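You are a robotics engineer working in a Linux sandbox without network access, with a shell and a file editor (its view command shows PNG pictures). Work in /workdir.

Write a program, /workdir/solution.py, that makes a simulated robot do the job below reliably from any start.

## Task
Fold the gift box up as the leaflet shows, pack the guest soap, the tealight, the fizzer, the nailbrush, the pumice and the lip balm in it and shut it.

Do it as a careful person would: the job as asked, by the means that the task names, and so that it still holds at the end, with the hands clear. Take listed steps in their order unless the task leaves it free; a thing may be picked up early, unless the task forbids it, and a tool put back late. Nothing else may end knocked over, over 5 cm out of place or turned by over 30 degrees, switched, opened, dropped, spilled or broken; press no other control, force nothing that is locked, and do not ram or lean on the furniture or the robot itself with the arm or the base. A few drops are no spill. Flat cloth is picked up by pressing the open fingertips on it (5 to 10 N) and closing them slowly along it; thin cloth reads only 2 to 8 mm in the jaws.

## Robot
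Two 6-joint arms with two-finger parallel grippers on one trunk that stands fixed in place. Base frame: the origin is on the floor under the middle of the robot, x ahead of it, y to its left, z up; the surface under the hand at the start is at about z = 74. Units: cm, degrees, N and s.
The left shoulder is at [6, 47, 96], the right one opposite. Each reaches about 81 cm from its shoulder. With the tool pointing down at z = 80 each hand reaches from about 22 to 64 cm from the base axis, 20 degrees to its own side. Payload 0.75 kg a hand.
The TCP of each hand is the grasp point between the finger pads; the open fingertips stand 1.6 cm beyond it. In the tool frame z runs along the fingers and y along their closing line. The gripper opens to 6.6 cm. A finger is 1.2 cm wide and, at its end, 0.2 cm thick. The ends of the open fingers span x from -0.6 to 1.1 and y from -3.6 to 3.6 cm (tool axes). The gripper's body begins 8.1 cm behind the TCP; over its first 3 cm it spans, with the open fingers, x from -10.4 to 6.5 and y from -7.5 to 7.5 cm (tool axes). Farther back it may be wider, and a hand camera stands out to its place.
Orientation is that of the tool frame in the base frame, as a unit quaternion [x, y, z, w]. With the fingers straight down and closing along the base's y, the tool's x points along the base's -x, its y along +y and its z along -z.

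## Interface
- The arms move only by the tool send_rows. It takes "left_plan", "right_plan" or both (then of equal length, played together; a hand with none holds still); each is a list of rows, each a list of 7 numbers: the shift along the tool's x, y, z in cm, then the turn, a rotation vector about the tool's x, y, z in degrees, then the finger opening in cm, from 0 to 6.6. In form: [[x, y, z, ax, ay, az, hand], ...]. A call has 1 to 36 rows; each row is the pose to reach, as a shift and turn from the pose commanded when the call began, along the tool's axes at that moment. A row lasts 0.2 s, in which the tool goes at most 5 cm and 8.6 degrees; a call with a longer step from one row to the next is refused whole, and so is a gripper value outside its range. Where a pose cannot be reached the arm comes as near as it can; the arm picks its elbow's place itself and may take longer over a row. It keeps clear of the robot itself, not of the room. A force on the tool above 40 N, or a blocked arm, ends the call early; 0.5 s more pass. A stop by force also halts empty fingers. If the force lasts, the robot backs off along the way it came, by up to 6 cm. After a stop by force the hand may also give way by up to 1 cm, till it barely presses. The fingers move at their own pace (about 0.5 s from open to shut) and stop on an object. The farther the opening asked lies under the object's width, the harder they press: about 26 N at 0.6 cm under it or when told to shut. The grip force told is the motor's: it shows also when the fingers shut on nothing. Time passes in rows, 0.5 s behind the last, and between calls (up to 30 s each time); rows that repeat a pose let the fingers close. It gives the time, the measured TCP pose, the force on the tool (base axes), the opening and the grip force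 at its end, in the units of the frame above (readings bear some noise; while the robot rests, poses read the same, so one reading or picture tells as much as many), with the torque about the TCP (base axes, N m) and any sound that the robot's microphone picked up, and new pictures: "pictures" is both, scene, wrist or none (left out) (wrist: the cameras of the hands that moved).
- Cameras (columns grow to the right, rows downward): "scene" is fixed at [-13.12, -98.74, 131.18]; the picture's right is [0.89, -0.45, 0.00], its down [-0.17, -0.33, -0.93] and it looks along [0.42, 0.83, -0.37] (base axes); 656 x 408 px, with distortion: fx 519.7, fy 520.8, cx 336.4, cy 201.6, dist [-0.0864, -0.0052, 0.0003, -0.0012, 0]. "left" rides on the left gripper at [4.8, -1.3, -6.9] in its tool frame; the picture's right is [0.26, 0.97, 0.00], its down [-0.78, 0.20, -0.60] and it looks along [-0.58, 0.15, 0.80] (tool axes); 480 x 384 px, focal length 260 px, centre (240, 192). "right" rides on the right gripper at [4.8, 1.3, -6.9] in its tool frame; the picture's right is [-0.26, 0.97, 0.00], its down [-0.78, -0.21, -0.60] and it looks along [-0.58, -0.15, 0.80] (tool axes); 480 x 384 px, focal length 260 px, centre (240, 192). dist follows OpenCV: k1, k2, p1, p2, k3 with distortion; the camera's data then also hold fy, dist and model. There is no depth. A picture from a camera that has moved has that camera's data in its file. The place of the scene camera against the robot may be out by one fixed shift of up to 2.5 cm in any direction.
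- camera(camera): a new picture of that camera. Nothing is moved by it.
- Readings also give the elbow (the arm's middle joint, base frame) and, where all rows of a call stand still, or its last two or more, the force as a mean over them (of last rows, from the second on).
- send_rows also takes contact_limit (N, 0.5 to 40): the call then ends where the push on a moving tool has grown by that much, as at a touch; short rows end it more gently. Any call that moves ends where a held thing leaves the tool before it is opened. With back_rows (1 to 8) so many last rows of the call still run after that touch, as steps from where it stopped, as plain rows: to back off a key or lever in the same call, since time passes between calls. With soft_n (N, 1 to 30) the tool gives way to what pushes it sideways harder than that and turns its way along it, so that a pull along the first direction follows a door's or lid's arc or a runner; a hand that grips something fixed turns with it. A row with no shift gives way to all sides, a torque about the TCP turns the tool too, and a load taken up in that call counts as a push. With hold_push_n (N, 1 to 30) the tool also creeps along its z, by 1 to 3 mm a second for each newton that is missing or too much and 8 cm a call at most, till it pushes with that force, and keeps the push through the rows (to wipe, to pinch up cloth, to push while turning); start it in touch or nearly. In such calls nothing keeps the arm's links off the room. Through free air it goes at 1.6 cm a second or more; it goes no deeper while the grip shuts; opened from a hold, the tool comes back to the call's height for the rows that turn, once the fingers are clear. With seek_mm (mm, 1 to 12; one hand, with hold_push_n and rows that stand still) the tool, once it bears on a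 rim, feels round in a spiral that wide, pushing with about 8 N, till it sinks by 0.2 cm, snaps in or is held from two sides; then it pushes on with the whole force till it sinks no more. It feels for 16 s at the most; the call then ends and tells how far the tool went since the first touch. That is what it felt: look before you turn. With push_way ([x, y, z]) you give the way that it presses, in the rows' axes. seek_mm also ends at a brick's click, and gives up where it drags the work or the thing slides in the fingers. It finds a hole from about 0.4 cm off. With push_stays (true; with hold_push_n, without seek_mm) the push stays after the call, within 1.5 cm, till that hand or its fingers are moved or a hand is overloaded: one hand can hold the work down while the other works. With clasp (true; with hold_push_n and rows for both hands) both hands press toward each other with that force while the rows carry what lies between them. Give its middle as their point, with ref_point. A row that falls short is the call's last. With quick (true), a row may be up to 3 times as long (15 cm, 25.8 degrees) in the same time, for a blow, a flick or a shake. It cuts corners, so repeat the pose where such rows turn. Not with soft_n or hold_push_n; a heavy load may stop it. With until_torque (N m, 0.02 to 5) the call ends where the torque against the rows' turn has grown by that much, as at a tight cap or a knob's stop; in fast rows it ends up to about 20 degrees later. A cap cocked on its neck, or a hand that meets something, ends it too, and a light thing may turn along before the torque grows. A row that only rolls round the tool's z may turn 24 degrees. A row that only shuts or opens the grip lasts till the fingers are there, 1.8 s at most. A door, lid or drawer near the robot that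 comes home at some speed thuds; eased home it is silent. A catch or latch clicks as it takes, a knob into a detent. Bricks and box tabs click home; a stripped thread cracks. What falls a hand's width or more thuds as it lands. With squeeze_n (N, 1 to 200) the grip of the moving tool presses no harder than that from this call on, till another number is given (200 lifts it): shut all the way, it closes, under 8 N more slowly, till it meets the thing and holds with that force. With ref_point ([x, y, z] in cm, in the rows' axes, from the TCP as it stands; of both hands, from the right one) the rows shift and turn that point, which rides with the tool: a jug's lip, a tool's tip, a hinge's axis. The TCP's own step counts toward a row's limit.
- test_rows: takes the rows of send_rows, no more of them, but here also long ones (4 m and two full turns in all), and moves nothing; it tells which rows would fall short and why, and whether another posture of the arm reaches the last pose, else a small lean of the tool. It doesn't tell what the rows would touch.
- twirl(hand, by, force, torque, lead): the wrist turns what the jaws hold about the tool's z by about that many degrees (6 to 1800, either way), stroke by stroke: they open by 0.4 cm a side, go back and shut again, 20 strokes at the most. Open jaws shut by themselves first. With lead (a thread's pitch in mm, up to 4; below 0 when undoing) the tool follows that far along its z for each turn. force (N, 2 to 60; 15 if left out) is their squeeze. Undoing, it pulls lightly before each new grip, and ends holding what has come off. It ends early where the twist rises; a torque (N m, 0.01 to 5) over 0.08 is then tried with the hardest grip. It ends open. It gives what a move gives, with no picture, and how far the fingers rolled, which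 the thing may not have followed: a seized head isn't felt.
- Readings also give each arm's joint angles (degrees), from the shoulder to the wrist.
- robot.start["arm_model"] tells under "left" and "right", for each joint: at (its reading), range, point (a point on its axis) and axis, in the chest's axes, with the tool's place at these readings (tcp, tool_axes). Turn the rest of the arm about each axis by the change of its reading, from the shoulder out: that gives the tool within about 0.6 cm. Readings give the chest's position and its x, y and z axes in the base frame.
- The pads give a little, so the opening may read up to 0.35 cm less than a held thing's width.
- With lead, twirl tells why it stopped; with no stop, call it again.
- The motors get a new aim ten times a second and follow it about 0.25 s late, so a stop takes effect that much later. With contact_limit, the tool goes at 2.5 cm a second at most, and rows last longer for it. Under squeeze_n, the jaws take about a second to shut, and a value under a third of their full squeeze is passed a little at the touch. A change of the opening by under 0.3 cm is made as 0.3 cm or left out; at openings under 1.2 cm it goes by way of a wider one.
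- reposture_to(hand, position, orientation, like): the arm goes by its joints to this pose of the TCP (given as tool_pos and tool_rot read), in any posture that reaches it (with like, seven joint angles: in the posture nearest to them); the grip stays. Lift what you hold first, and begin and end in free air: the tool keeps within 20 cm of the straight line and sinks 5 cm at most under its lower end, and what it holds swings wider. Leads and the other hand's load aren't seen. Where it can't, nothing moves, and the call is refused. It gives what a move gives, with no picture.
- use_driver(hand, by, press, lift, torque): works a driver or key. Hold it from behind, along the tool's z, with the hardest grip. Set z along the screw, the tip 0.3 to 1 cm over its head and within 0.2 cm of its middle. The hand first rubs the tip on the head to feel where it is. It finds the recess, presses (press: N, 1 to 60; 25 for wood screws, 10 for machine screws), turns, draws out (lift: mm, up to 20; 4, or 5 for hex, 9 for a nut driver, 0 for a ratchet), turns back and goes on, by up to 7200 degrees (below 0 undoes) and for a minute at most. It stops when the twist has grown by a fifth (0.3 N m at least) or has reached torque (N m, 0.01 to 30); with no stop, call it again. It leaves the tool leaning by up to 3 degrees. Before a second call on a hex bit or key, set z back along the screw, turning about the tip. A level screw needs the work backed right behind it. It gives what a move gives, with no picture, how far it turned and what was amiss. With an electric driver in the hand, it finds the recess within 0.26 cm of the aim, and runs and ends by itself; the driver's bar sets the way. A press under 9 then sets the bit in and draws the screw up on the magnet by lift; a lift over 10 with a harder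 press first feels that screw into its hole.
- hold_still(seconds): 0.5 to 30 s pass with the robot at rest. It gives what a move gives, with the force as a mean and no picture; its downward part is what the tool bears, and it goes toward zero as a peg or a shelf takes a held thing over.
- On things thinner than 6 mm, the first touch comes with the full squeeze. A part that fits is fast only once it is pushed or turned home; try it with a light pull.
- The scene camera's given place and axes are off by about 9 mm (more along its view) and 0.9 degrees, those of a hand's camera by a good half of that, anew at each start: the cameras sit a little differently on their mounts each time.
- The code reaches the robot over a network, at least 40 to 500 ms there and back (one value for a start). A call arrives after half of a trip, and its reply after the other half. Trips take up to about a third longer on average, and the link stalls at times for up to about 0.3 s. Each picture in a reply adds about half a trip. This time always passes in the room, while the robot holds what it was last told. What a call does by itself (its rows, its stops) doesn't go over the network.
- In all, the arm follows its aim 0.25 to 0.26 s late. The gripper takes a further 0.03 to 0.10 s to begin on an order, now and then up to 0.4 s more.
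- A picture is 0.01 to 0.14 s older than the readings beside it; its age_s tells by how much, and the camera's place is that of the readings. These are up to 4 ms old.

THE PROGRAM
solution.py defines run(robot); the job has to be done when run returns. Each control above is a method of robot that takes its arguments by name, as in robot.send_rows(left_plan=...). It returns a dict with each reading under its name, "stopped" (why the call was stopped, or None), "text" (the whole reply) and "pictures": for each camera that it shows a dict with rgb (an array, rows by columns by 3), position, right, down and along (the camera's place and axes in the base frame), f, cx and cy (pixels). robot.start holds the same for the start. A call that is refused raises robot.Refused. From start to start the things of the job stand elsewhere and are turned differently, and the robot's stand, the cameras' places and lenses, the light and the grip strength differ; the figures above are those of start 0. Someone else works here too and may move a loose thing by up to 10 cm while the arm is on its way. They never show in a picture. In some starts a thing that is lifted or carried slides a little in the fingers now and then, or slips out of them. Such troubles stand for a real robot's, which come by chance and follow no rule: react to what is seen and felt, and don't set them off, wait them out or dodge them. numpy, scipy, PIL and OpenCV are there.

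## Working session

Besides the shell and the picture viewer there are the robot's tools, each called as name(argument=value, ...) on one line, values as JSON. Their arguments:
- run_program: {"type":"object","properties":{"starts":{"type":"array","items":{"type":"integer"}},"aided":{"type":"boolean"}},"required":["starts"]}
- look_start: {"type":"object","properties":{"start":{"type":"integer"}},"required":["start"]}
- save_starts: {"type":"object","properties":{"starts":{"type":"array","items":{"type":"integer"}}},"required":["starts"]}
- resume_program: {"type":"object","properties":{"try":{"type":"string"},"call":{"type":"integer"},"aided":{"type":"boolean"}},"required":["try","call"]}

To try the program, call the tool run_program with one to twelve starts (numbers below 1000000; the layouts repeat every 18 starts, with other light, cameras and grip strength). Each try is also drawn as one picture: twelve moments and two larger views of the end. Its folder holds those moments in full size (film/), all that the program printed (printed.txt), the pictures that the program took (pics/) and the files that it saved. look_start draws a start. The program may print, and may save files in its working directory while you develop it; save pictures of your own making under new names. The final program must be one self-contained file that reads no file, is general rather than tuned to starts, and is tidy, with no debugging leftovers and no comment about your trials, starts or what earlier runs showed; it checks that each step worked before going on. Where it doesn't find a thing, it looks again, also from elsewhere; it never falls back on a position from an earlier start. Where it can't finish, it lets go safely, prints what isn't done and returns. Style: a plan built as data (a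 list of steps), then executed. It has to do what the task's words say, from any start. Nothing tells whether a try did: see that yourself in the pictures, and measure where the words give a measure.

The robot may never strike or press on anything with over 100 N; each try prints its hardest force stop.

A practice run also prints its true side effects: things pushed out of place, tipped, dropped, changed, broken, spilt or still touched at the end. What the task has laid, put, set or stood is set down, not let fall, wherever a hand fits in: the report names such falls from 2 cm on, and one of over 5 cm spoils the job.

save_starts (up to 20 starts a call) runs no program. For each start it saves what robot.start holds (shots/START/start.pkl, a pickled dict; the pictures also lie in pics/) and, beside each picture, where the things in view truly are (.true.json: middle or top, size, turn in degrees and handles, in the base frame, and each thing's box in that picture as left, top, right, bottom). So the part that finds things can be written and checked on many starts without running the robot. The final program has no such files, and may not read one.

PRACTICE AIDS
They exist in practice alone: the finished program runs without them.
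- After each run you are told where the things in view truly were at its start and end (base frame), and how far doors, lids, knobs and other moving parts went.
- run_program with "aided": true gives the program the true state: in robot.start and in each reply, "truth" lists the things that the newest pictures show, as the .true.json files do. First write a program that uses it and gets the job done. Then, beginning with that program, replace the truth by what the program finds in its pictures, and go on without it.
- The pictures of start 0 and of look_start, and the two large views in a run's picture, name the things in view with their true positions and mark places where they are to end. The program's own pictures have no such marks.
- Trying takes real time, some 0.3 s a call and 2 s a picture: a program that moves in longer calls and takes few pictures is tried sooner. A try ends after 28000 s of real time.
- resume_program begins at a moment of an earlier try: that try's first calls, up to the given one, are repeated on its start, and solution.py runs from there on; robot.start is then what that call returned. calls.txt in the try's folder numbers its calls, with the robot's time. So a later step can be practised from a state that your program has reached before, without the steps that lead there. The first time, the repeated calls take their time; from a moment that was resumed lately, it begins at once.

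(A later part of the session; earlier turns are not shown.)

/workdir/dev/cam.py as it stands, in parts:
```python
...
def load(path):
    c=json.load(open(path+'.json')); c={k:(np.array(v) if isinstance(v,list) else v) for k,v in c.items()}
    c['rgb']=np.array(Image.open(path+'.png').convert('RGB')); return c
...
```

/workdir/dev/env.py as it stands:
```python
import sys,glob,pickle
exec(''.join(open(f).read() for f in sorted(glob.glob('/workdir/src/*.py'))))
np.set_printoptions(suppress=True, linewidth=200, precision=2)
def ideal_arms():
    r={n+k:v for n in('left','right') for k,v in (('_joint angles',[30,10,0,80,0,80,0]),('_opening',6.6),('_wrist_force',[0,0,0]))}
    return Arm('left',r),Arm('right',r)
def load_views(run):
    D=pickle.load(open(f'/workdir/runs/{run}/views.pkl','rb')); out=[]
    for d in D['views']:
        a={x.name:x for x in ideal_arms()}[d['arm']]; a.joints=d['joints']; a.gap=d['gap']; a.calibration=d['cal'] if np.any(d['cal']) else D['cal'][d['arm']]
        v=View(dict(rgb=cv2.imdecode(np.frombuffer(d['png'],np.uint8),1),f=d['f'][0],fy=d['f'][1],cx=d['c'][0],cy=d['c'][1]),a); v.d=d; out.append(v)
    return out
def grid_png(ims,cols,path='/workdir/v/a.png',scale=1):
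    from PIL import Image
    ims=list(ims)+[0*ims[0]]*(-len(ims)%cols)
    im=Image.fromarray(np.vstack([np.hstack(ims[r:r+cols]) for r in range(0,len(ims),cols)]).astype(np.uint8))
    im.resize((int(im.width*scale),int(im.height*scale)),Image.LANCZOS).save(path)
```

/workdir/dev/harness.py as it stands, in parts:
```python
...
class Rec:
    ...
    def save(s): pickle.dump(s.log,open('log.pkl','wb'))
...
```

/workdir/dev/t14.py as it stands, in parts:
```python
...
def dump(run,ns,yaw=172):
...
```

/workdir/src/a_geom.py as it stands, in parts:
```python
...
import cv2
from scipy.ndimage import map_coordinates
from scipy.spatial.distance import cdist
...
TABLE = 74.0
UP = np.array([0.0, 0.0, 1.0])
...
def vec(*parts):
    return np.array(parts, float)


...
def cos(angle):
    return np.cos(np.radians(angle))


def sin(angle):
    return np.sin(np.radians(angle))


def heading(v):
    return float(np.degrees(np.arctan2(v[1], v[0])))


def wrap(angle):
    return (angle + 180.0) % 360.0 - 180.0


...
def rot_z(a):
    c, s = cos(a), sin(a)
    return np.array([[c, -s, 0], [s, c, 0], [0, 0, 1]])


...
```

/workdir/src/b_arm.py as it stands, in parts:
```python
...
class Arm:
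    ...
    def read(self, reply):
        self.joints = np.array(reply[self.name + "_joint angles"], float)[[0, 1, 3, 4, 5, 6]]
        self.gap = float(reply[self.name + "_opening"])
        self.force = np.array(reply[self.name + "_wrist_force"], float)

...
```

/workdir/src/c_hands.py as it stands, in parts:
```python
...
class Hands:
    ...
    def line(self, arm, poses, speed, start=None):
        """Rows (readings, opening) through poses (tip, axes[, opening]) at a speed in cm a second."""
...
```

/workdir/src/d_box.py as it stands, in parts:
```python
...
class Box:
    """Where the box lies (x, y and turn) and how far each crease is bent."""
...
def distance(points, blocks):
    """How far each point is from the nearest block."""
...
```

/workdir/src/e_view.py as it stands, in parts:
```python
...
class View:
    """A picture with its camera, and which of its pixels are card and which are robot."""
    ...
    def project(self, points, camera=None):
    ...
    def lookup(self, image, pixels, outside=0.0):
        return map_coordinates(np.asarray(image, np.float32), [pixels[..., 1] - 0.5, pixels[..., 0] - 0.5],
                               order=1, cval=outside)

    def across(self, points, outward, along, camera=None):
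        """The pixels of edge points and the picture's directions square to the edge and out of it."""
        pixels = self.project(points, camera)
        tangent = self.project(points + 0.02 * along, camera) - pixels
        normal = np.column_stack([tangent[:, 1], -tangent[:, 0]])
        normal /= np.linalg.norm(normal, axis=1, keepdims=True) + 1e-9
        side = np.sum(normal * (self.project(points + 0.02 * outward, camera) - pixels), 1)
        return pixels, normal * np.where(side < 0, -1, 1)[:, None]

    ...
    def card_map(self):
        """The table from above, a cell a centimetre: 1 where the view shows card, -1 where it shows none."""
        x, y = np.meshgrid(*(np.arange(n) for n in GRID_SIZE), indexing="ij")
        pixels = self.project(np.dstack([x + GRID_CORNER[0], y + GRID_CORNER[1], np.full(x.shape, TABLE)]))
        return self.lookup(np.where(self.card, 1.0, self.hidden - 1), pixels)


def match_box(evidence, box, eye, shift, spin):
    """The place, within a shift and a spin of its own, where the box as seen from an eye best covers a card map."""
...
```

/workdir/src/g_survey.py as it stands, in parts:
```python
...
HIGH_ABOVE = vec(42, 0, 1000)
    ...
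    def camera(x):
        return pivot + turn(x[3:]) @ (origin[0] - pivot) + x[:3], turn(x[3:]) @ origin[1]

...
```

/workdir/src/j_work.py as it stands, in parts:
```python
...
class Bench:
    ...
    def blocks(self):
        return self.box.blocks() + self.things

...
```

```bash
cd /workdir; python /tmp/q.py; python - <<'E'
import pickle
L=pickle.load(open('dev/layouts.pkl','rb'))
print(type(L)); 
for k in (L if isinstance(L,dict) else range(len(L))):
    print(k,str(L[k])[:400]); break
E
ls runs | tail -30; ls shots | head -50; cat dev/layouts.py
```

```text
<class 'dict'>
0 {'gift box': {'name': 'gift box', 'centre': [42.5, 11.0, 74.1], 'size': [18.3, 14.8, 0.3], 'yaw': 179.0, 'tilt': 0, 'foot_top_z': [74.0, 74.3], 'box': [344, 8, 480, 196]}, 'guest soap': {'name': 'guest soap', 'centre': [32.1, 39.8, 74.9], 'size': [5.2, 3.5, 1.8], 'yaw': -34.0, 'tilt': 0, 'foot_top_z': [74.0, 75.8]}, 'gift box inside': {'name': 'gift box inside', 'top': [42.5, 10.8, 74.3], 'size': 
028_start2
029_start2
030_start2
031_start2
032_start2
033_start2
034_start2
035_start2
036_start2
037_start2
038_start2
039_start2
040_start2
041_start2
042_start2
043_start2
044_start2
045_start2
046_start2
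047_start2
048_start2
049_start2
050_start2
051_start2
052_start2
053_start2
054_start1
054_start10
054_start13
054_start4
0
1
10
11
12
13
14
15
16
17
2
3
4
5
6
7
8
9
exec(open('/workdir/dev/env.py').read())
import json
from PIL import Image
S=3.0; ims=[]; ALL={}
for k in range(18):
    st=pickle.load(open(f'shots/{k}/start.pkl','rb'))
    T={}
    for c in ('scene','left','right'):
        j=json.load(open(f'shots/{k}/pics/000_{c}.true.json')); j=j['things'] if 'things' in j else j
        for t in j: T[t['name']]=t
    ALL[k]=T
    v=View(st['pictures']['scene'])
    X,Y=np.meshgrid(np.arange(85,10,-1/S),np.arange(60,-60,-1/S),indexing='ij')
    uv=v.project(np.dstack([X,Y,0*X+74])).astype(np.float32)-0.5
    im=cv2.remap(v.rgb,uv[...,0],uv[...,1],cv2.INTER_LINEAR).copy()
    P=lambda p:(int((60-p[1])*S),int((85-p[0])*S))
    for x in range(20,81,10): cv2.line(im,P((x,60)),P((x,-60)),(255,255,255),1)
    cv2.line(im,P((10,0)),P((85,0)),(255,255,255),1)
    b=T['gift box']; half=np.concatenate(OUTLINE); poly=np.concatenate([half,half[::-1]*(-1,1)])
    pts=on_table((b['centre'][0],b['centre'][1],b['yaw']),np.c_[poly,0*poly[:,0]])
    cv2.polylines(im,[np.array([P(p) for p in pts])],True,(255,0,0),1)
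    for n,t in T.items():
        if not n.startswith('gift') and 'centre' in t: cv2.circle(im,P(t['centre']),int(2.5*S),(255,0,255),2)
    cv2.putText(im,str(k),(5,20),0,0.7,(255,255,0),2); ims.append(im)
pickle.dump(ALL,open('dev/layouts.pkl','wb'))
ims+= [0*ims[0]]*2
Image.fromarray(np.vstack([np.hstack(ims[r*4:r*4+4]) for r in range(5)])).save('v/a.png')
```

View /workdir/v/a.png

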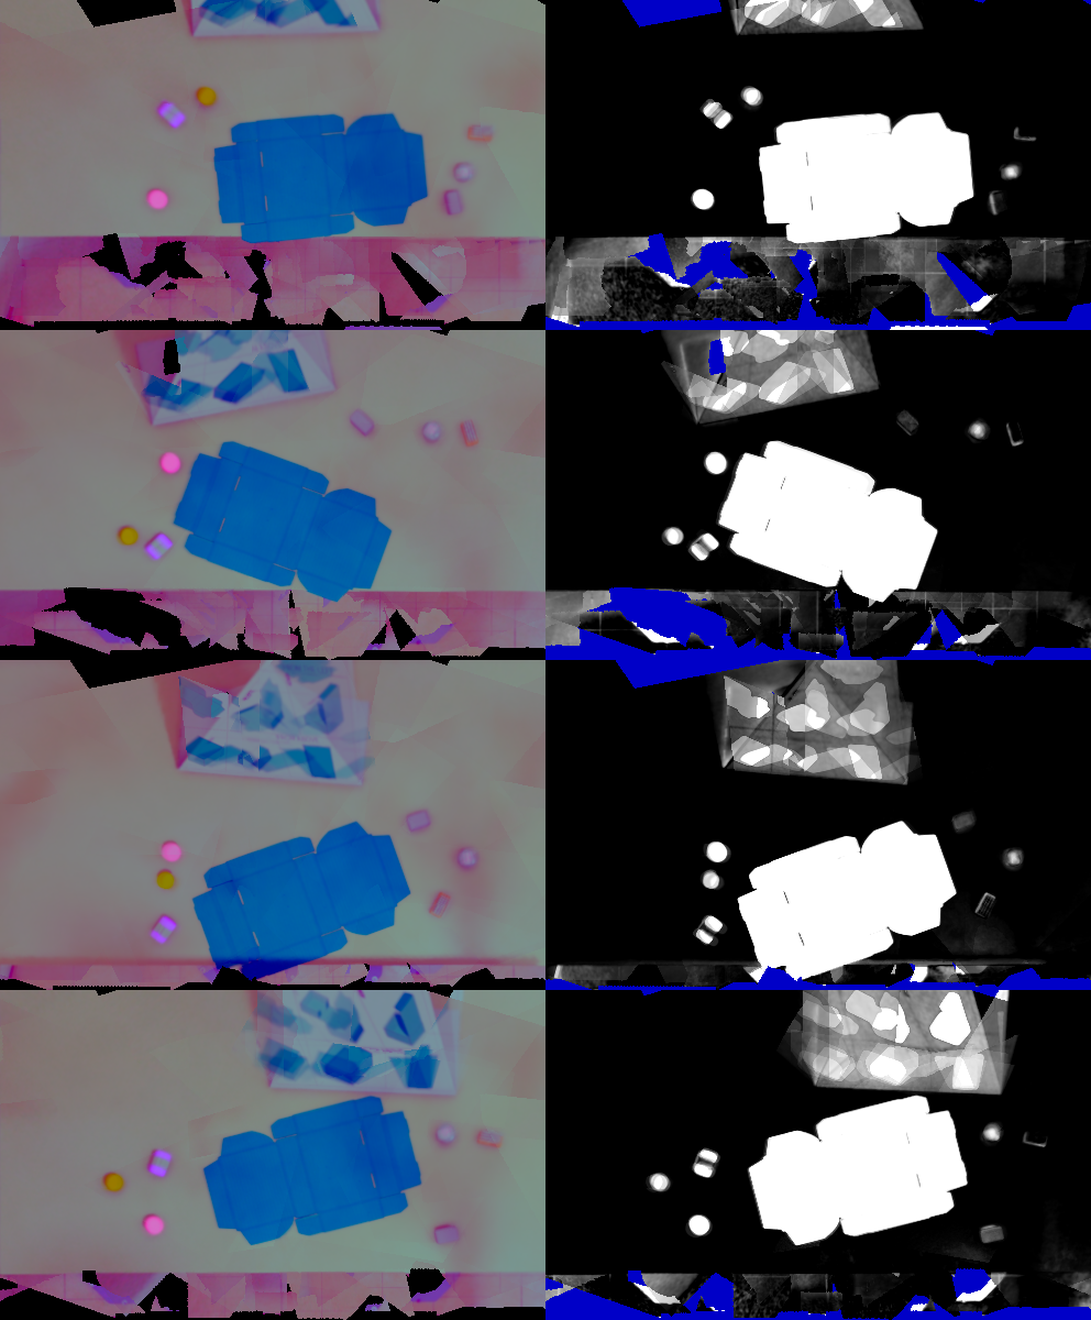

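```bash
cd /workdir; python - <<'E'
import pickle
L=pickle.load(open('dev/layouts.pkl','rb'))
N=['guest soap','tealight','fizzer','nailbrush','pumice','lip balm']
for k in range(18):
    T=L[k]; b=T['gift box']
    print(k,'box %.0f %.0f %.0f'%(*b['centre'][:2],b['yaw']),' | '.join('%.0f %.0f'%tuple(T[n]['centre'][:2]) if n in T else '?' for n in N), [ (n,T[n].get('centre'),T[n].get('yaw')) for n in T if not n.startswith('gift') and n not in N])
E
```

```text
0 box 42 11 179 32 40 | 50 47 | 41 34 | 55 -31 | 65 -19 | 37 -28 []
1 box 50 -15 14 50 25 | 46 35 | 36 26 | 56 -50 | 34 -40 | 57 -40 []
2 box 44 -5 172 44 30 | 44 20 | 56 31 | 61 -27 | 54 -47 | 44 -40 []
3 box 43 5 164 37 38 | 36 30 | 47 39 | 60 -46 | 46 -41 | 38 -33 []
4 box 49 -5 -174 63 22 | 67 15 | 44 26 | 59 -47 | 43 -41 | 50 -43 []
5 box 36 1 -166 32 25 | 42 27 | 55 26 | 63 -43 | 54 -32 | 30 -33 []
6 box 44 -3 159 43 35 | 37 26 | 47 24 | 53 -27 | ? | 26 -36 []
7 box 43 -10 -169 48 34 | 28 14 | 54 22 | 58 -49 | 35 -51 | 28 -30 []
8 box 38 6 166 28 31 | 36 30 | 48 29 | 30 -31 | 45 -37 | 54 -44 []
9 box 44 -4 3 66 21 | 26 22 | 30 36 | 49 -42 | 47 -35 | 57 -35 []
10 box 34 -1 -160 29 24 | 40 23 | 46 22 | 34 -38 | 53 -34 | 45 -44 []
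11 box 41 -0 -154 36 24 | 48 30 | 37 36 | 41 -44 | 48 -38 | 36 -31 []
12 box 44 1 27 60 28 | 48 33 | 40 37 | 48 -35 | 34 -40 | 36 -30 []
13 box 48 3 160 40 26 | 43 32 | 59 23 | 66 -45 | 68 -20 | 66 -36 []
14 box 46 9 164 55 50 | 59 28 | 45 35 | 54 -44 | 74 -30 | 37 -36 []
15 box 40 0 155 38 30 | 34 37 | 48 36 | 35 -38 | 48 -30 | 61 -39 []
16 box 42 -7 -145 44 22 | 35 26 | 51 32 | 47 -40 | 62 -37 | 41 -50 []
17 box 41 0 38 31 37 | 46 26 | 51 34 | 38 -30 | 50 -46 | 48 -30 []
```

```bash
cd /workdir; cat > /tmp/q2.py <<'E'
exec(open('/workdir/dev/env.py').read())
N=['guest soap','tealight','fizzer','nailbrush','pumice','lip balm']
rows=[]
for r in ('054_start4','054_start13','054_start10','054_start1'):
    V=load_views(r); T=V[-1].d['truth']
    for rank_ in (0,1):
      for n in N:
        c=np.array(T[n]['centre']); o=[]
        for v in V:
            px=v.project(c); d=np.linalg.norm(c-v.camera[0])
            if 25<px[0]<455 and 25<px[1]<360 and ((c-v.camera[0])@v.camera[1])[2]>0 and v.lookup(v.hidden,px[None])[0]<0.1: o.append((d,px,v))
        o.sort(key=lambda x:x[0]); d,px,v=o[min(rank_*2,len(o)-1)]
        s=260*4.5/d
        M=np.array([[2*s/150,0,px[0]-s],[0,2*s/150,px[1]-s]])
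        im=cv2.warpAffine(v.rgb,M,(150,150),flags=cv2.WARP_INVERSE_MAP|cv2.INTER_CUBIC).copy()
        cv2.putText(im,'%.0f'%d,(2,12),0,0.4,(255,0,0)); rows.append(im)
grid_png(rows,12,scale=0.9)
E
python /tmp/q2.py
```

```text
(no output)
```

View /workdir/v/a.png

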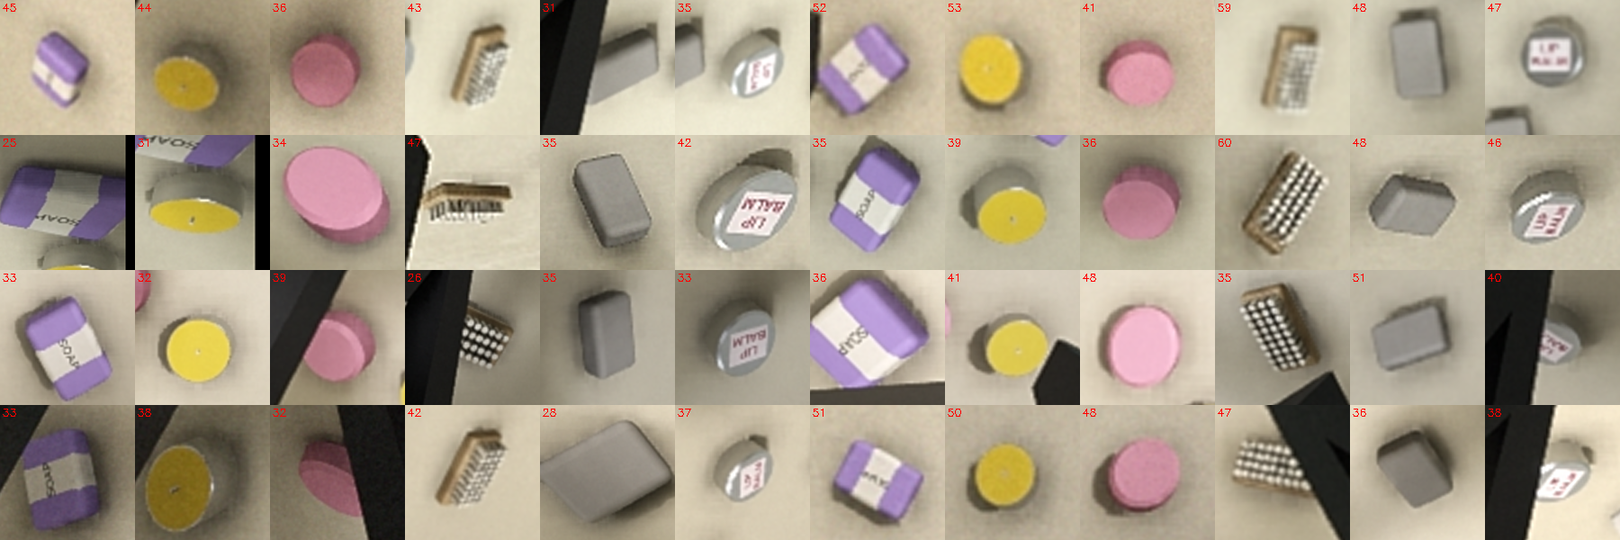

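```bash
cd /workdir; cat > /tmp/q2.py <<'E'
exec(open('/workdir/dev/env.py').read())
N=['guest soap','tealight','fizzer','nailbrush','pumice','lip balm']
X,Y=np.meshgrid(np.arange(-5,5.01,0.2),np.arange(-5,5.01,0.2),indexing='ij'); R=np.hypot(X,Y)
out={n:[] for n in N+['none']}
rng=np.random.default_rng(0)
for r in ('054_start4','054_start13','054_start10','054_start1'):
    V=load_views(r); T=V[-1].d['truth']
    for v in V:
        lg=np.log(cv2.GaussianBlur(v.rgb.astype(np.float32),(0,0),0.7)+6)
        tex=np.sqrt(np.maximum(cv2.GaussianBlur((lg[...,1]-cv2.GaussianBlur(lg[...,1],(0,0),2))**2,(0,0),1.5),0))
        F=[lg[...,0]-lg[...,1],lg[...,2]-lg[...,1],lg[...,1],tex]
        for n in N+['none']*3:
            c=np.array(T[n]['centre'])+(0.4,0,0) if n!='none' else vec(rng.uniform(40,60),rng.choice([-1,1])*rng.uniform(52,58),0)
            P=np.dstack([X+c[0],Y+c[1],0*X+75.7]); px=v.project(P); d=np.linalg.norm(P[25,25]-v.camera[0])
            hid=v.lookup(v.hidden,px,1.0)>0.1
            if hid[R<2.5].any() or (v.camera[0][2]-74)/d<0.7 or ((c-v.camera[0])@v.camera[1])[2]<0: continue
            f=np.dstack([v.lookup(k,px) for k in F]); ring=(R>3.8)&(R<5)&~hid
            ref=np.median(f[ring],0); out[n].append(np.r_[f[R<1.5].mean(0)-ref,ref[:2],d])
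for n,o in out.items():
    o=np.array(o); print(n,len(o)); print('  ',np.percentile(o,[5,50,95],axis=0).T.round(2).tolist())
E
python /tmp/q2.py
```

```text
guest soap 16
   [[0.02, 0.03, 0.05], [0.16, 0.2, 0.26], [-0.13, -0.03, 0.03], [0.04, 0.06, 0.07], [0.02, 0.06, 0.08], [-0.17, -0.11, -0.1], [33.28, 48.74, 55.83]]
tealight 14
   [[0.04, 0.07, 0.08], [-0.91, -0.75, -0.56], [-0.06, -0.01, 0.02], [0.02, 0.03, 0.05], [0.02, 0.05, 0.08], [-0.17, -0.12, -0.08], [34.92, 48.9, 57.07]]
fizzer 16
   [[0.21, 0.27, 0.35], [0.17, 0.21, 0.26], [-0.37, -0.21, -0.14], [0.0, 0.02, 0.04], [0.03, 0.06, 0.07], [-0.15, -0.13, -0.09], [34.78, 47.94, 55.4]]
nailbrush 8
   [[-0.0, 0.0, 0.01], [-0.01, 0.01, 0.02], [-0.42, -0.3, -0.22], [0.05, 0.12, 0.23], [0.03, 0.04, 0.05], [-0.13, -0.12, -0.09], [37.53, 53.85, 59.49]]
pumice 14
   [[-0.01, -0.01, -0.01], [0.04, 0.05, 0.06], [-0.42, -0.28, -0.2], [0.01, 0.03, 0.04], [0.03, 0.04, 0.06], [-0.15, -0.12, -0.1], [32.16, 49.36, 55.42]]
lip balm 14
   [[0.02, 0.02, 0.03], [0.09, 0.1, 0.12], [-0.13, -0.07, 0.0], [0.06, 0.09, 0.11], [0.02, 0.04, 0.06], [-0.16, -0.12, -0.11], [41.28, 52.36, 58.13]]
none 18
   [[-0.0, 0.0, 0.0], [-0.01, -0.0, 0.0], [-0.03, 0.0, 0.02], [-0.0, 0.0, 0.0], [0.02, 0.04, 0.07], [-0.16, -0.13, -0.1], [51.71, 56.08, 61.5]]
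```

```bash
cd /workdir; cat > src/g_table.py <<'E'


# ---------------------------------------------------------------- the table and the things on it

class Ware(NamedTuple):
    """A thing to pack: its size, the radius of its corners, the height of its straight sides, and how its
    middle looks against the table (redder, bluer, lighter, rougher)."""
    size: tuple
    corner: float
    sides: float
    looks: tuple

    @property
    def round(self):
        return 2 * self.corner >= self.size[0]

    def rim(self):
        """Points round it, seen from above, and the way out at each."""
        out = np.array([(cos(a), sin(a), 0) for a in np.arange(5, 360, 10.0)])
        core = vec(*self.size[:2], 0) / 2 - (self.corner, self.corner, 0)
        points = np.sign(out) * core + self.corner * out
        if self.round:
            return points, out
        flat = [(way * (core + self.corner) + t * core * (1 - np.abs(way)), way) for t in np.linspace(-0.9, 0.9, 7)
                for way in (vec(1, 0, 0), vec(-1, 0, 0), vec(0, 1, 0), vec(0, -1, 0))]
        return np.concatenate([np.array(flat).transpose(1, 0, 2), [points[4::9], out[4::9]]], 1)

    def block(self, place):
        return vec(*place[:2], TABLE + self.size[2] / 2), rot_z(place[2]), vec(*self.size) / 2


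WARES = {"guest soap": Ware((5.2, 3.5, 1.8), 0.6, 1.6, (0.03, 0.2, -0.03, 0.06)),
         "tealight": Ware((3.8, 3.8, 1.6), 1.9, 1.6, (0.07, -0.72, -0.01, 0.03)),
         "fizzer": Ware((4.0, 4.0, 1.8), 2.0, 1.7, (0.27, 0.21, -0.22, 0.02)),
         "nailbrush": Ware((5.4, 2.8, 1.9), 0.4, 0.8, (0.0, 0.0, -0.3, 0.13)),
         "pumice": Ware((5.0, 3.2, 1.8), 0.6, 1.6, (-0.01, 0.05, -0.28, 0.03)),
         "lip balm": Ware((4.0, 4.0, 1.8), 2.0, 1.7, (0.02, 0.1, -0.07, 0.09))}
CELL = 0.4


def traits(view):
    """How red, how blue, how light and how rough each pixel is."""
    red, green, blue = np.log(cv2.GaussianBlur(view.rgb.astype(np.float32), (0, 0), 0.7) + 6).transpose(2, 0, 1)
    rough = cv2.GaussianBlur((green - cv2.GaussianBlur(green, (0, 0), 2)) ** 2, (0, 0), 1.5)
    return red - green, blue - green, green, np.sqrt(np.maximum(rough, 0))


def disc_mean(image, known, inner, outer):
    """The mean of the known cells in a ring round each cell."""
    steps = np.arange(-12, 13) * CELL
    radius = np.hypot(*np.meshgrid(steps, steps))
    ring = ((radius >= inner) & (radius < outer)).astype(np.float32)
    return cv2.filter2D(image * known, -1, ring) / np.maximum(cv2.filter2D(1.0 * known, -1, ring), 0.4 * ring.sum())


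class Chart:
    """The table from above at some height, as views show it: each cell's traits against those of the bare table."""

    def __init__(self, views, height, edge):
        self.x, self.y = np.meshgrid(np.arange(14, 92, CELL), np.arange(-66, 66, CELL), indexing="ij")
        points = np.dstack([self.x, self.y, np.full(self.x.shape, TABLE + height)])
        total, weights = np.zeros((5, *self.x.shape)), np.zeros(self.x.shape)
        for view in views:
            pixels = view.project(points)
            steep = (view.camera[0][2] - TABLE) / np.linalg.norm(points - view.camera[0], axis=-1)
            shown = (view.lookup(view.hidden, pixels, 1.0) < 0.1) & (steep > 0.55)
            values = np.array([view.lookup(image, pixels) for image in (*traits(view), view.card)])
            bare = shown & (values[4] < 0.1) & (self.x > edge + 1) & (self.x < edge + 34)
            if bare.sum() > 200:
                total += (values - np.median(values[:, bare], 1)[:, None, None]) * shown * steep ** 3
                weights += shown * steep ** 3
        self.traits, self.known = total[:4] / np.maximum(weights, 1e-6), weights > 0
        self.card = total[4] > 0.15 * weights

    def at(self, image, points):
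        cells = (points[..., :2] - (self.x[0, 0], self.y[0, 0])) / CELL
        return map_coordinates(image, np.moveaxis(cells, -1, 0), order=1)

    def near_edge(self):
        """The x at which the table begins."""
        odd = np.minimum(np.abs(self.traits[:3]).T @ (15, 10, 1.5), 1).T
        count = self.known & ~self.card & (np.abs(self.y) < 45)
        rows = np.sum(odd * count, 1) / np.maximum(count.sum(1), 1)
        rows[count.sum(1) < 30] = 1
        fall = np.convolve(rows, [-1, -1, -2, -2, 2, 2, 1, 1], "same") - 4 * np.convolve(rows, np.arange(41) < 20, "same") / 20
        return self.x[fall[:70].argmax(), 0] - CELL / 2

    def leaflet(self, edge):
        """The leaflet as a block: the best straight foot line with white paper behind it."""
        paper = np.clip(self.traits[1] / 0.08, 0, 1)
        along = np.linspace(-20, 20, 21)
        x, y = (part.ravel() for part in np.meshgrid(np.arange(edge + 25, 90, CELL), np.arange(-35, 36, 1.0)))
        best = -np.inf, None
        for angle in range(-24, 25, 2):
            def mean(behind, offsets):
                ways = np.array([(behind, offset, 0) for offset in offsets]) @ rot_z(angle).T
                return self.at(paper, np.column_stack([x, y])[:, None] + ways[:, :2]).mean(1)

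            score = mean(1, along) + mean(2.5, along) - mean(-0.7, along) - mean(-2, along) - 0.2 * mean(1, (-23, 23))
            best = max(best, (score.max(), (x[score.argmax()], y[score.argmax()], angle)), key=lambda option: option[0])
        x, y, angle = best[1]
        return vec(x, y, TABLE + 14) + rot_z(angle) @ (10, 0, 0), rot_z(angle), vec(10.5, 23, 14)

    def spots(self, edge, blocks):
        """Where small things lie on the table, clear of some blocks, and how the middle of each looks."""
        points = np.dstack([self.x, self.y, np.full(self.x.shape, TABLE + 0.2)])
        free = self.known & (cv2.dilate(1.0 * self.card, np.ones((3, 3))) == 0) & (self.x > edge + 1)
        free &= distance(points, blocks) > 0.8
        own = np.array([image - cv2.resize(median_filter((image * free)[1::3, 1::3], 9), image.shape[::-1])
                        for image in self.traits])
        odd = np.minimum(np.linalg.norm(own.T / (0.06, 0.07, 0.3, 0.08), axis=-1), 1).T
        score = disc_mean(odd, free, 0, 1.9) - disc_mean(odd, free, 3.2, 4.4)
        peaks = (score > 0.3) & (score == cv2.dilate(score, np.ones((15, 15)))) & free
        middles = np.array([disc_mean(image, free, 0, 1.5) for image in own])
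        return points[peaks][:, :2], middles[:, peaks].T


def unlikeness(ware, looks):
    """How far looks are from a thing's own, in usual scatters."""
    own = np.array(ware.looks)
    return np.linalg.norm((looks - own) / (vec(0.02, 0.02, 0.1, 0.025) + vec(0.2, 0.2, 0, 0.3) * np.abs(own)), axis=-1)


def name_spots(names, places, looks):
    """Which spot is which thing; a thing that no spot is like is left out."""
    costs = np.array([np.minimum(unlikeness(WARES[name], looks), 5) for name in names]).reshape(len(names), -1)
    return {names[i]: places[k] for i, k in zip(*linear_sum_assignment(costs)) if costs[i, k] < 5}


def fit_ware(view, ware, near, reach, floor=TABLE):
    """The place of a thing, within reach of a guess, at which its edges show best, and the share of them that do."""
    slopes = np.array([np.gradient(image * weight) for image, weight in zip(traits(view), (3, 3, 1))])
    tensor = [cv2.GaussianBlur(np.sum(slopes[:, i] * slopes[:, k], 0), (0, 0), 0.8) for i, k in ((1, 1), (0, 1), (0, 0))]
    rim, out = ware.rim()

    def shown(centres, angle):
        points, ways = rim @ rot_z(angle).T + (*centres.mean(0), floor), out @ rot_z(angle).T
        front = np.sum(ways * (view.camera[0] - points), 1) > 0.15 * (view.camera[0][2] - floor)
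        points = np.concatenate([points + ware.sides * UP, points[front] + 0.15 * UP])
        ways = np.concatenate([ways, ways[front]])
        u, v = view.across(points, ways, np.cross(UP, ways))[1].T
        pixels = view.project(points + np.pad(centres - centres.mean(0), ((0, 0), (0, 1)))[:, None])
        xx, xy, yy = (view.lookup(part, pixels) for part in tensor)
        square = np.sqrt(np.maximum((xx - yy) * (u * u - v * v) + 4 * xy * u * v, 0))
        free = view.lookup(view.hidden, pixels, 1.0) < 0.1
        return np.sum(np.tanh(square / 0.06) * free, 1) / np.maximum(free.sum(1), 0.6 * len(points))

    place, share = vec(*near[:2], 0), 0.0
    for span, step, spin in ((reach, 0.2, np.arange(0, 180, 10)), (0.21, 0.07, np.arange(-7.5, 8, 2.5))):
        centres = place[:2] + np.array(list(product(np.arange(-span, span + 0.01, step), repeat=2)))
        angles = [0.0] if ware.round else place[2] + spin
        shares = np.array([shown(centres, angle) for angle in angles])
        i, k = np.unravel_index(shares.argmax(), shares.shape)
        place, share = vec(*centres[k], angles[i]), shares[i, k]
    return place, share
E
sed -i 's/from scipy.ndimage import map_coordinates/from scipy.ndimage import map_coordinates, median_filter\nfrom scipy.optimize import linear_sum_assignment/' src/a_geom.py
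cat > /tmp/q2.py <<'E'
exec(open('/workdir/dev/env.py').read())
import time
for r in ('054_start4','054_start13','054_start10','054_start1'):
    V=load_views(r); T=V[-1].d['truth']; t0=time.time()
    box=Box(V[0].d['place']); off=box.place[:2]-T['gift box']['centre'][:2]
    c=Chart(V,0,38); e=c.near_edge(); t1=time.time(); lf=c.leaflet(e); t2=time.time()
    c2=Chart(V,1.6,e); P,L=c2.spots(e,box.blocks()+[lf]); N=name_spots(list(WARES),P,L)
    print(r,'edge %.1f'%e,'leaflet',lf[0],heading(lf[1][:,0]),len(P),'t %.1f %.1f %.1f'%(t1-t0,t2-t1,time.time()-t2),off)
    for p,l in zip(P,L): 
        if not any(np.allclose(p,q) for q in N.values()): print('   extra',p,l)
    for n,w in WARES.items():
        tr=np.array(T[n]['centre'][:2])+off
        if n not in N: print('  missing',n); continue
        s=''; k=np.argmin(np.linalg.norm(P-N[n],axis=1))
        for v in V:
            p3=vec(*N[n],75); px=v.project(p3); d=np.linalg.norm(p3-v.camera[0])
            if 25<px[0]<455 and 25<px[1]<360 and v.lookup(v.hidden,px[None])[0]<0.1 and (v.camera[0][2]-74)/d>0.65:
                p,sh=fit_ware(v,w,N[n],1.2); s+=' (%.1f %.1f %s %.2f)'%(*(p[:2]-tr),'' if w.round else '%.0f'%(wrap(2*(p[2]-T[n]['yaw']))/2),sh)
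        print('  ',n[:5],(N[n]-tr).round(1),'%.1f'%unlikeness(w,L[k]),s)
E
python /tmp/q2.py
```

```text
054_start4 edge 36.2 leaflet [92.79 -2.65 88.  ] 2.0 13 t 0.3 0.4 0.3 [0.74 0.06]
   extra [38.  63.2] [-0.03  0.05 -0.18  0.01]
   extra [ 58.8 -46.8] [ 0.02 -0.02 -0.26  0.06]
   extra [78.4 63.2] [-0.01  0.01 -0.32  0.02]
   extra [86. 22.] [ 0.   -0.05 -0.15  0.01]
   extra [88.  62.8] [-0.02  0.02 -0.37  0.04]
   extra [90.8 21.6] [ 0.02 -0.06 -0.2   0.02]
   extra [90.8 22. ] [ 0.02 -0.06 -0.2   0.02]
   guest [0.8 2.2] 3.6  (0.4 0.8 -1 0.89) (0.2 0.8 -1 0.93) (1.6 0.8 -76 0.82)
   teali [-0.1  0.5] 1.0  (-0.1 0.2  0.92) (0.3 -0.1  1.00) (0.5 0.3  1.00)
   fizze [0.3 0.3] 0.5  (-0.1 0.1  0.99) (-0.2 0.1  1.00) (-0.1 0.1  0.99) (-0.0 0.5  1.00) (-0.1 0.1  1.00) (-0.1 0.3  1.00)
   nailb [  4.6 109.8] 1.7  (5.6 110.8 -88 0.71) (5.3 110.8 -85 0.42)
   pumic [-0.2  0.5] 0.3  (-0.2 -0.1 0 0.92) (-0.0 -0.2 6 0.90) (-0.2 -0.3 -2 0.87) (-0.1 -0.1 -2 0.90) (-0.3 -0.1 -2 0.91)
   lip b [-0.   0.1] 0.4  (-0.1 -0.2  0.82) (-0.2 -0.1  0.90) (0.0 -0.2  0.83) (-0.2 -0.3  0.81)
054_start13 edge 30.6 leaflet [82.18  9.08 88.  ] 12.0 11 t 0.2 0.5 0.3 [ 0.1  -0.24]
   extra [32.4  5.2] [-0.01  0.02  0.12  0.01]
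   extra [82.  65.6] [ 0.   -0.   -0.02  0.05]
   extra [88.8 35.2] [ 0.02 -0.1  -0.53  0.01]
   extra [91.2 65.6] [-0.    0.   -0.    0.05]
   extra [91.6 22.4] [-0.   -0.06 -0.41  0.03]
   guest [0.3 1. ] 1.1  (0.0 0.3 -8 0.99) (0.2 0.0 -5 0.96) (0.0 0.6 0 0.93) (0.2 0.2 0 1.00) (-0.0 0.3 0 1.00)
   teali [0.4 1. ] 0.8  (0.4 0.2  0.90) (0.2 0.2  0.91) (0.1 0.2  1.00) (0.1 0.3  1.00) (0.2 0.2  1.00)
   fizze [-0.1  1.1] 0.7  (0.1 0.1  1.00) (0.1 0.1  1.00) (0.1 0.1  0.99) (-0.2 0.7  1.00) (0.0 0.2  1.00)
   nailb [-0.4  0. ] 0.8  (0.3 -0.1 -4 0.87) (-0.1 0.0 0 0.96) (0.2 0.0 0 0.91)
   pumic [-0.5  0. ] 0.6  (0.1 0.0 -2 0.93) (0.2 -0.0 3 0.91) (-0.0 0.0 -2 0.95)
   lip b [-0.7  0.3] 0.6  (-0.0 -0.1  0.90) (0.1 0.0  0.92) (-0.1 0.1  0.97) (0.2 0.1  0.91)
054_start10 edge 22.2 leaflet [73.18 -0.7  88.  ] -4.0 25 t 0.3 0.6 0.3 [-0.24  0.25]
   extra [ 34.4 -37.6] [ 0.01 -0.02 -0.38  0.17]
   extra [36.  65.6] [-0.01  0.02 -0.02  0.04]
   extra [48.8 65.6] [-0.01  0.03 -0.03  0.04]
   extra [ 52.8 -33.2] [-0.01  0.07 -0.19  0.02]
   extra [61.6 65.6] [-0.02  0.06 -0.1   0.03]
   extra [73.6 23.2] [ 0.03 -0.09 -0.41  0.03]
   extra [83.2 25.2] [ 0.02 -0.09 -0.39  0.01]
   extra [ 84.4 -13.6] [-0.01  0.03 -0.13  0.04]
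   extra [84.4 65.6] [-0.01  0.02 -0.08  0.07]
   extra [84.8 -1.2] [-0.03  0.08  0.08  0.04]
   extra [91.2 -3.2] [-0.03  0.08  0.09  0.04]
   extra [ 91.6 -61.6] [-0.01  0.03 -0.33  0.07]
   extra [ 91.6 -56. ] [-0.02  0.02 -0.34  0.08]
   extra [ 91.6 -50.4] [-0.01  0.02 -0.34  0.08]
   extra [ 91.6 -43.6] [-0.02  0.02 -0.39  0.07]
   extra [ 91.6 -19.2] [-0.01  0.01 -0.36  0.07]
   extra [ 91.6 -12.4] [-0.02  0.06  0.1   0.01]
   extra [91.6 53.6] [-0.02  0.05 -0.27  0.05]
   extra [91.6 57.6] [-0.02  0.05 -0.23  0.04]
   guest [ 0.8 -0.3] 1.9  (-0.0 0.3 -2 0.99) (-0.1 0.2 -2 1.00) (-0.1 0.2 -2 0.94) (0.0 0.3 -2 0.92) (0.8 -0.5 84 0.89) (-0.1 0.2 -2 1.00) (-0.1 0.3 1 1.00)
   teali [-0.2  0.3] 1.0  (0.2 0.5  1.00) (0.0 0.3  0.93) (-0.3 -0.6  1.00) (-0.2 0.5  1.00) (0.0 0.4  1.00)
   fizze [0.2 0.2] 0.8  (-0.0 0.2  1.00) (-0.0 0.0  1.00) (-0.0 0.1  1.00) (-0.1 0.1  1.00)
   nailb [57.4 10.5] 1.1 
   pumic [38.5 82. ] 0.6 
   lip b [0.2 0.5] 0.2  (-0.0 -0.1  0.85) (0.0 0.1  0.74) (0.0 -0.1  0.86) (0.1 -0.1  0.95) (-0.1 -0.1  0.90) (0.1 -0.1  0.90)
054_start1 edge 25.4 leaflet [ 77.19 -21.35  88.  ] -2.0 22 t 0.3 0.6 0.3 [0.01 0.31]
   extra [26.8 62.8] [-0.   -0.   -0.38  0.03]
   extra [33.6 62.4] [-0.    0.01 -0.15  0.04]
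   extra [40.  61.6] [ 0.   -0.   -0.1   0.06]
   extra [ 43.2 -31.2] [-0.   -0.02 -0.1   0.01]
   extra [50.8 27.2] [ 0.02  0.06 -0.35  0.11]
   extra [50.8 61.6] [ 0.   -0.01 -0.05  0.05]
   extra [58.8 16.4] [ 0.01 -0.02 -0.11 -0.  ]
   extra [62.8 62.8] [-0.01  0.03 -0.17  0.02]
   extra [ 65.6 -14.8] [ 0.01 -0.03 -0.19  0.02]
   extra [76.8 64. ] [-0.02  0.   -0.49  0.01]
   extra [81.6  4.8] [-0.05 -0.02 -0.23  0.02]
   extra [84.  62.4] [-0.01  0.01 -0.53  0.12]
   extra [87.6  4.4] [ 0.01 -0.06 -0.27  0.01]
   extra [ 88.8 -32.4] [-0.02  0.08  0.07  0.04]
   extra [ 91.6 -20.4] [ 0.    0.   -0.17  0.09]
   extra [91.6 -8.4] [-0.02  0.08  0.05  0.02]
   guest [ 38.3 -66.9] 3.0 
   teali [-0.1  0.7] 1.1  (-0.3 0.1  0.82) (-0.2 -0.2  1.00) (-0.1 0.4  1.00) (0.2 0.1  1.00)
   fizze [0.3 0.4] 0.6  (-0.2 -0.0  1.00) (-0.2 0.1  1.00) (-0.2 0.1  1.00) (-0.1 0.1  1.00)
   nailb [-0.3  1. ] 1.3  (0.5 0.3 12 0.76) (-0.1 -0.1 -0 0.88) (0.2 -0.1 -0 0.97)
   pumic [0.6 0.1] 0.6  (0.1 -0.2 0 0.92) (-0.0 -0.2 0 0.83) (-0.1 -0.1 0 0.92) (0.1 -0.3 0 0.90) (-0.1 -0.1 0 0.88) (0.1 -0.2 0 0.87)
   lip b [-0.2  0.6] 0.5  (-0.0 0.1  0.85) (0.3 -0.1  0.91) (-0.1 -0.0  0.86) (0.3 -0.1  0.95)
```

```bash
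cd /workdir; python - <<'E'
s=open('src/g_table.py').read()
a=s.index('    def spots('); b=s.index('def fit_ware')
s=s[:a]+'''    def spots(self, edge, blocks):
        """The cells in the middle of small things on the table, clear of some blocks, how well each stands out,
        and how it looks."""
        points = np.dstack([self.x, self.y, np.full(self.x.shape, TABLE + 0.2)])
        free = self.known & ~self.card & (self.x > edge + 0.5) & (distance(points, blocks) > 0.5)
        own = np.array([image - cv2.resize(median_filter((image * free)[1::3, 1::3], 9), image.shape[::-1])
                        for image in self.traits])
        odd = np.minimum(np.linalg.norm(own.T / (0.06, 0.07, 0.3, 0.08), axis=-1), 1).T
        clear = disc_mean(odd, free, 0, 1.9) - disc_mean(odd, free, 3.2, 4.4)
        chosen = (clear > 0.25) & (disc_mean(1.0 * free, free | True, 0, 1.5) > 0.7) & (np.abs(self.y) < 59) & (self.x < 82)
        return points[chosen], clear[chosen], np.array([disc_mean(image, free, 0, 1.5)[chosen] for image in own]).T


def find_wares(views, names, edge, blocks):
    """The places of those of some things that views show on the table, clear of some blocks."""
    points, clear, looks = Chart(views, 1.6, edge).spots(edge, blocks)
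    options = []
    for name in names:
        own = np.array(WARES[name].looks)
        scatter = vec(0.02, 0.02, 0.1, 0.025) + vec(0.2, 0.2, 0, 0.3) * np.abs(own)
        costs = np.linalg.norm((looks - own) / scatter, axis=1) + 4 * (0.8 - clear)
        for _ in range(3):
            if costs.min(initial=np.inf) > 4.5:
                break
            point = points[costs.argmin()]
            view = max(views, key=lambda v: v.fitness(point))
            place, share = fit_ware(view, WARES[name], point, 1.4)
            options.append((costs.min() + 10 * (0.9 - share), name, place))
            costs[np.linalg.norm(points - point, axis=1) < 3] = np.inf
    found = {}
    for cost, name, place in sorted(options, key=lambda option: option[0]):
        if cost < 4.5 and name not in found and all(np.hypot(*(place - p)[:2]) > 2.5 for p in found.values()):
            found[name] = place
    find_wares.options = options
    return found


'''+s[b:]
open('src/g_table.py','w').write(s)
s=open('src/e_view.py').read()
s=s.replace('''    def across(self''','''    def fitness(self, point):
        """How well the picture shows what lies round a point: in full, from near and from above."""
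        pixels = self.project(point + vec(*product((-2.5, 0, 2.5), (-2.5, 0, 2.5), (1,))))
        way = self.camera[0] - point
        return np.mean(self.lookup(self.hidden, pixels, 1.0) < 0.1) ** 3 * way[2] ** 2 / np.linalg.norm(way) ** 3

    def across(self''')
open('src/e_view.py','w').write(s)
E
sed -i '/linear_sum_assignment/d' src/a_geom.py
cat > /tmp/q2.py <<'E'
exec(open('/workdir/dev/env.py').read())
import time
for r in sys.argv[1:]:
    V=load_views(r); T=V[-1].d['truth']; t0=time.time()
    box=Box(V[0].d['place']); off=box.place[:2]-T['gift box']['centre'][:2]
    c=Chart(V,0,38); e=c.near_edge(); lf=c.leaflet(e); t2=time.time()
    N=find_wares(V,WARES,e,box.blocks()+[lf])
    print(r,'edge %.1f'%e,'leaflet',lf[0][:2].round(),round(heading(lf[1][:,0])),'t %.1f'%(time.time()-t2),end=' ')
    for n,w in WARES.items():
        o=sorted(round(c,1) for c,m,p in find_wares.options if m==n)
        if n not in N: print('| MISSING',n,o,end=''); continue
        if n not in T: print('| notruth',n,N[n],o,end=''); continue
        d=np.hypot(*(N[n][:2]-np.array(T[n]['centre'][:2])-off)); a=0 if w.round else wrap(2*(N[n][2]-T[n]['yaw']))/2
        print('|',n[:3],'%.1f %.0f'%(d,a),*o[:2],end='')
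    print()
E
python /tmp/q2.py 054_start4 054_start13 054_start10 054_start1
```

```text
054_start4 edge 36.2 leaflet [93. -3.] 2 t 0.8 | gue 0.3 2 0.1 4.0| tea 0.6 0 -0.4| fiz 0.2 0 -0.4 3.6| nai 0.5 5 1.4 2.7| pum 0.4 -2 0.8 2.5| lip 0.2 0 0.2 1.6
054_start13 edge 30.6 leaflet [82.  9.] 12 t 0.8 | gue 0.3 0 0.2 4.1| tea 0.3 0 -0.5| fiz 0.2 0 0.3 2.4| nai 0.3 -4 0.9 5.3| pum 0.1 -2 0.5 4.0| lip 0.1 0 -0.1 1.8
054_start10 edge 22.2 leaflet [73. -1.] -4 t 0.8 | gue 0.2 -2 -0.1 3.2| tea 0.5 0 -0.2| fiz 0.1 0 0.0 3.6| nai 0.1 0 -0.1 3.4| pum 0.1 4 0.7 3.7| lip 0.2 0 0.1 1.3
054_start1 edge 25.4 leaflet [ 77. -21.] -2 t 0.8 | gue 0.3 0 0.5 4.0| tea 0.4 0 -0.1| fiz 0.3 0 -0.7 5.3| nai 0.2 -0 1.4 4.3| pum 0.2 0 1.2 3.7| lip 0.3 0 0.3 3.1
```

```bash
cd /workdir; cat > dev/tables.py <<'E'
src=''.join(open(f).read() for f in sorted(__import__('glob').glob('/workdir/src/*.py'))).replace('steep > 0.55','steep > 0.2')
exec(src); import pickle
L=pickle.load(open('dev/layouts.pkl','rb')); out={}; ims=[]
for k in range(18):
    st=pickle.load(open(f'shots/{k}/start.pkl','rb')); v=View(st['pictures']['scene']); b=L[k]['gift box']
    p=match_box(v.card_map(),Box((*b['centre'][:2],b['yaw'])),HIGH_ABOVE,5,3); off=p[:2]-b['centre'][:2]
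    v.camera=(v.camera[0]-vec(*off,0),v.camera[1])
    c=Chart([v],0,38); e=c.near_edge(); lf=c.leaflet(e); out[k]=(e,lf)
    print(k,off.round(1),'edge %.1f'%e,(lf[0]-10*lf[1][:,0])[:2].round(),round(heading(lf[1][:,0])),end=' | ')
    im=np.clip(128+np.dstack([c.traits[0]*300,c.traits[2]*100,c.traits[1]*300]),0,255).astype(np.uint8).copy()
    P=lambda x,y:(int((y+66)/CELL),int((x-14)/CELL))
    cv2.line(im,P(e,-66),P(e,66),(255,255,0)); a,bb=[lf[0]+lf[1]@(-10,s*21,0) for s in (1,-1)]; cv2.line(im,P(*a[:2]),P(*bb[:2]),(255,0,0))
    ims.append(im[::-1,::-1])
pickle.dump(out,open('dev/tables.pkl','wb'))
from PIL import Image
ims+=[0*ims[0]]*2
Image.fromarray(np.vstack([np.hstack(ims[r*4:r*4+4]) for r in range(5)])).save('v/a.png')
E
python dev/tables.py
```

```text
0 [1.  0.5] edge 25.8 [63. 15.] 2 | 1 [2.6 0.8] edge 25.0 [ 69. -19.] -4 | 2 [0.5 1.4] edge 25.0 [75. -4.] 0 | 3 [1.7 4.7] edge 27.4 [82. -7.] -8 | 4 [1.8 4.6] edge 36.2 [86.  5.] -2 | 5 [2.6 2.8] edge 22.2 [65.  6.] -2 | 6 [-3.  -1.3] edge 35.8 [65.  9.] -8 | 7 [1.6 2.7] edge 22.6 [69.  2.] 2 | 8 [-2.1  1.6] edge 23.0 [68. -7.] 10 | 9 [0.  2.9] edge 22.6 [68. -4.] 6 | 10 [-4.2 -1.2] edge 24.6 [64.  2.] -4 | 11 [1.9 4.6] edge 24.6 [70.  9.] -6 | 12 [-0.4  3.8] edge 22.2 [70.  3.] 6 | 13 [ 2.6 -2.9] edge 30.2 [74.  7.] 12 | 14 [-2.1  0.1] edge 31.0 [76. 12.] -6 | 15 [ 0.8 -1. ] edge 37.8 [66. 12.] 6 | 16 [-1.   2.5] edge 25.8 [ 69. -13.] 0 | 17 [-1.7  3.5] edge 23.0 [ 65. -16.] 6 | 
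```

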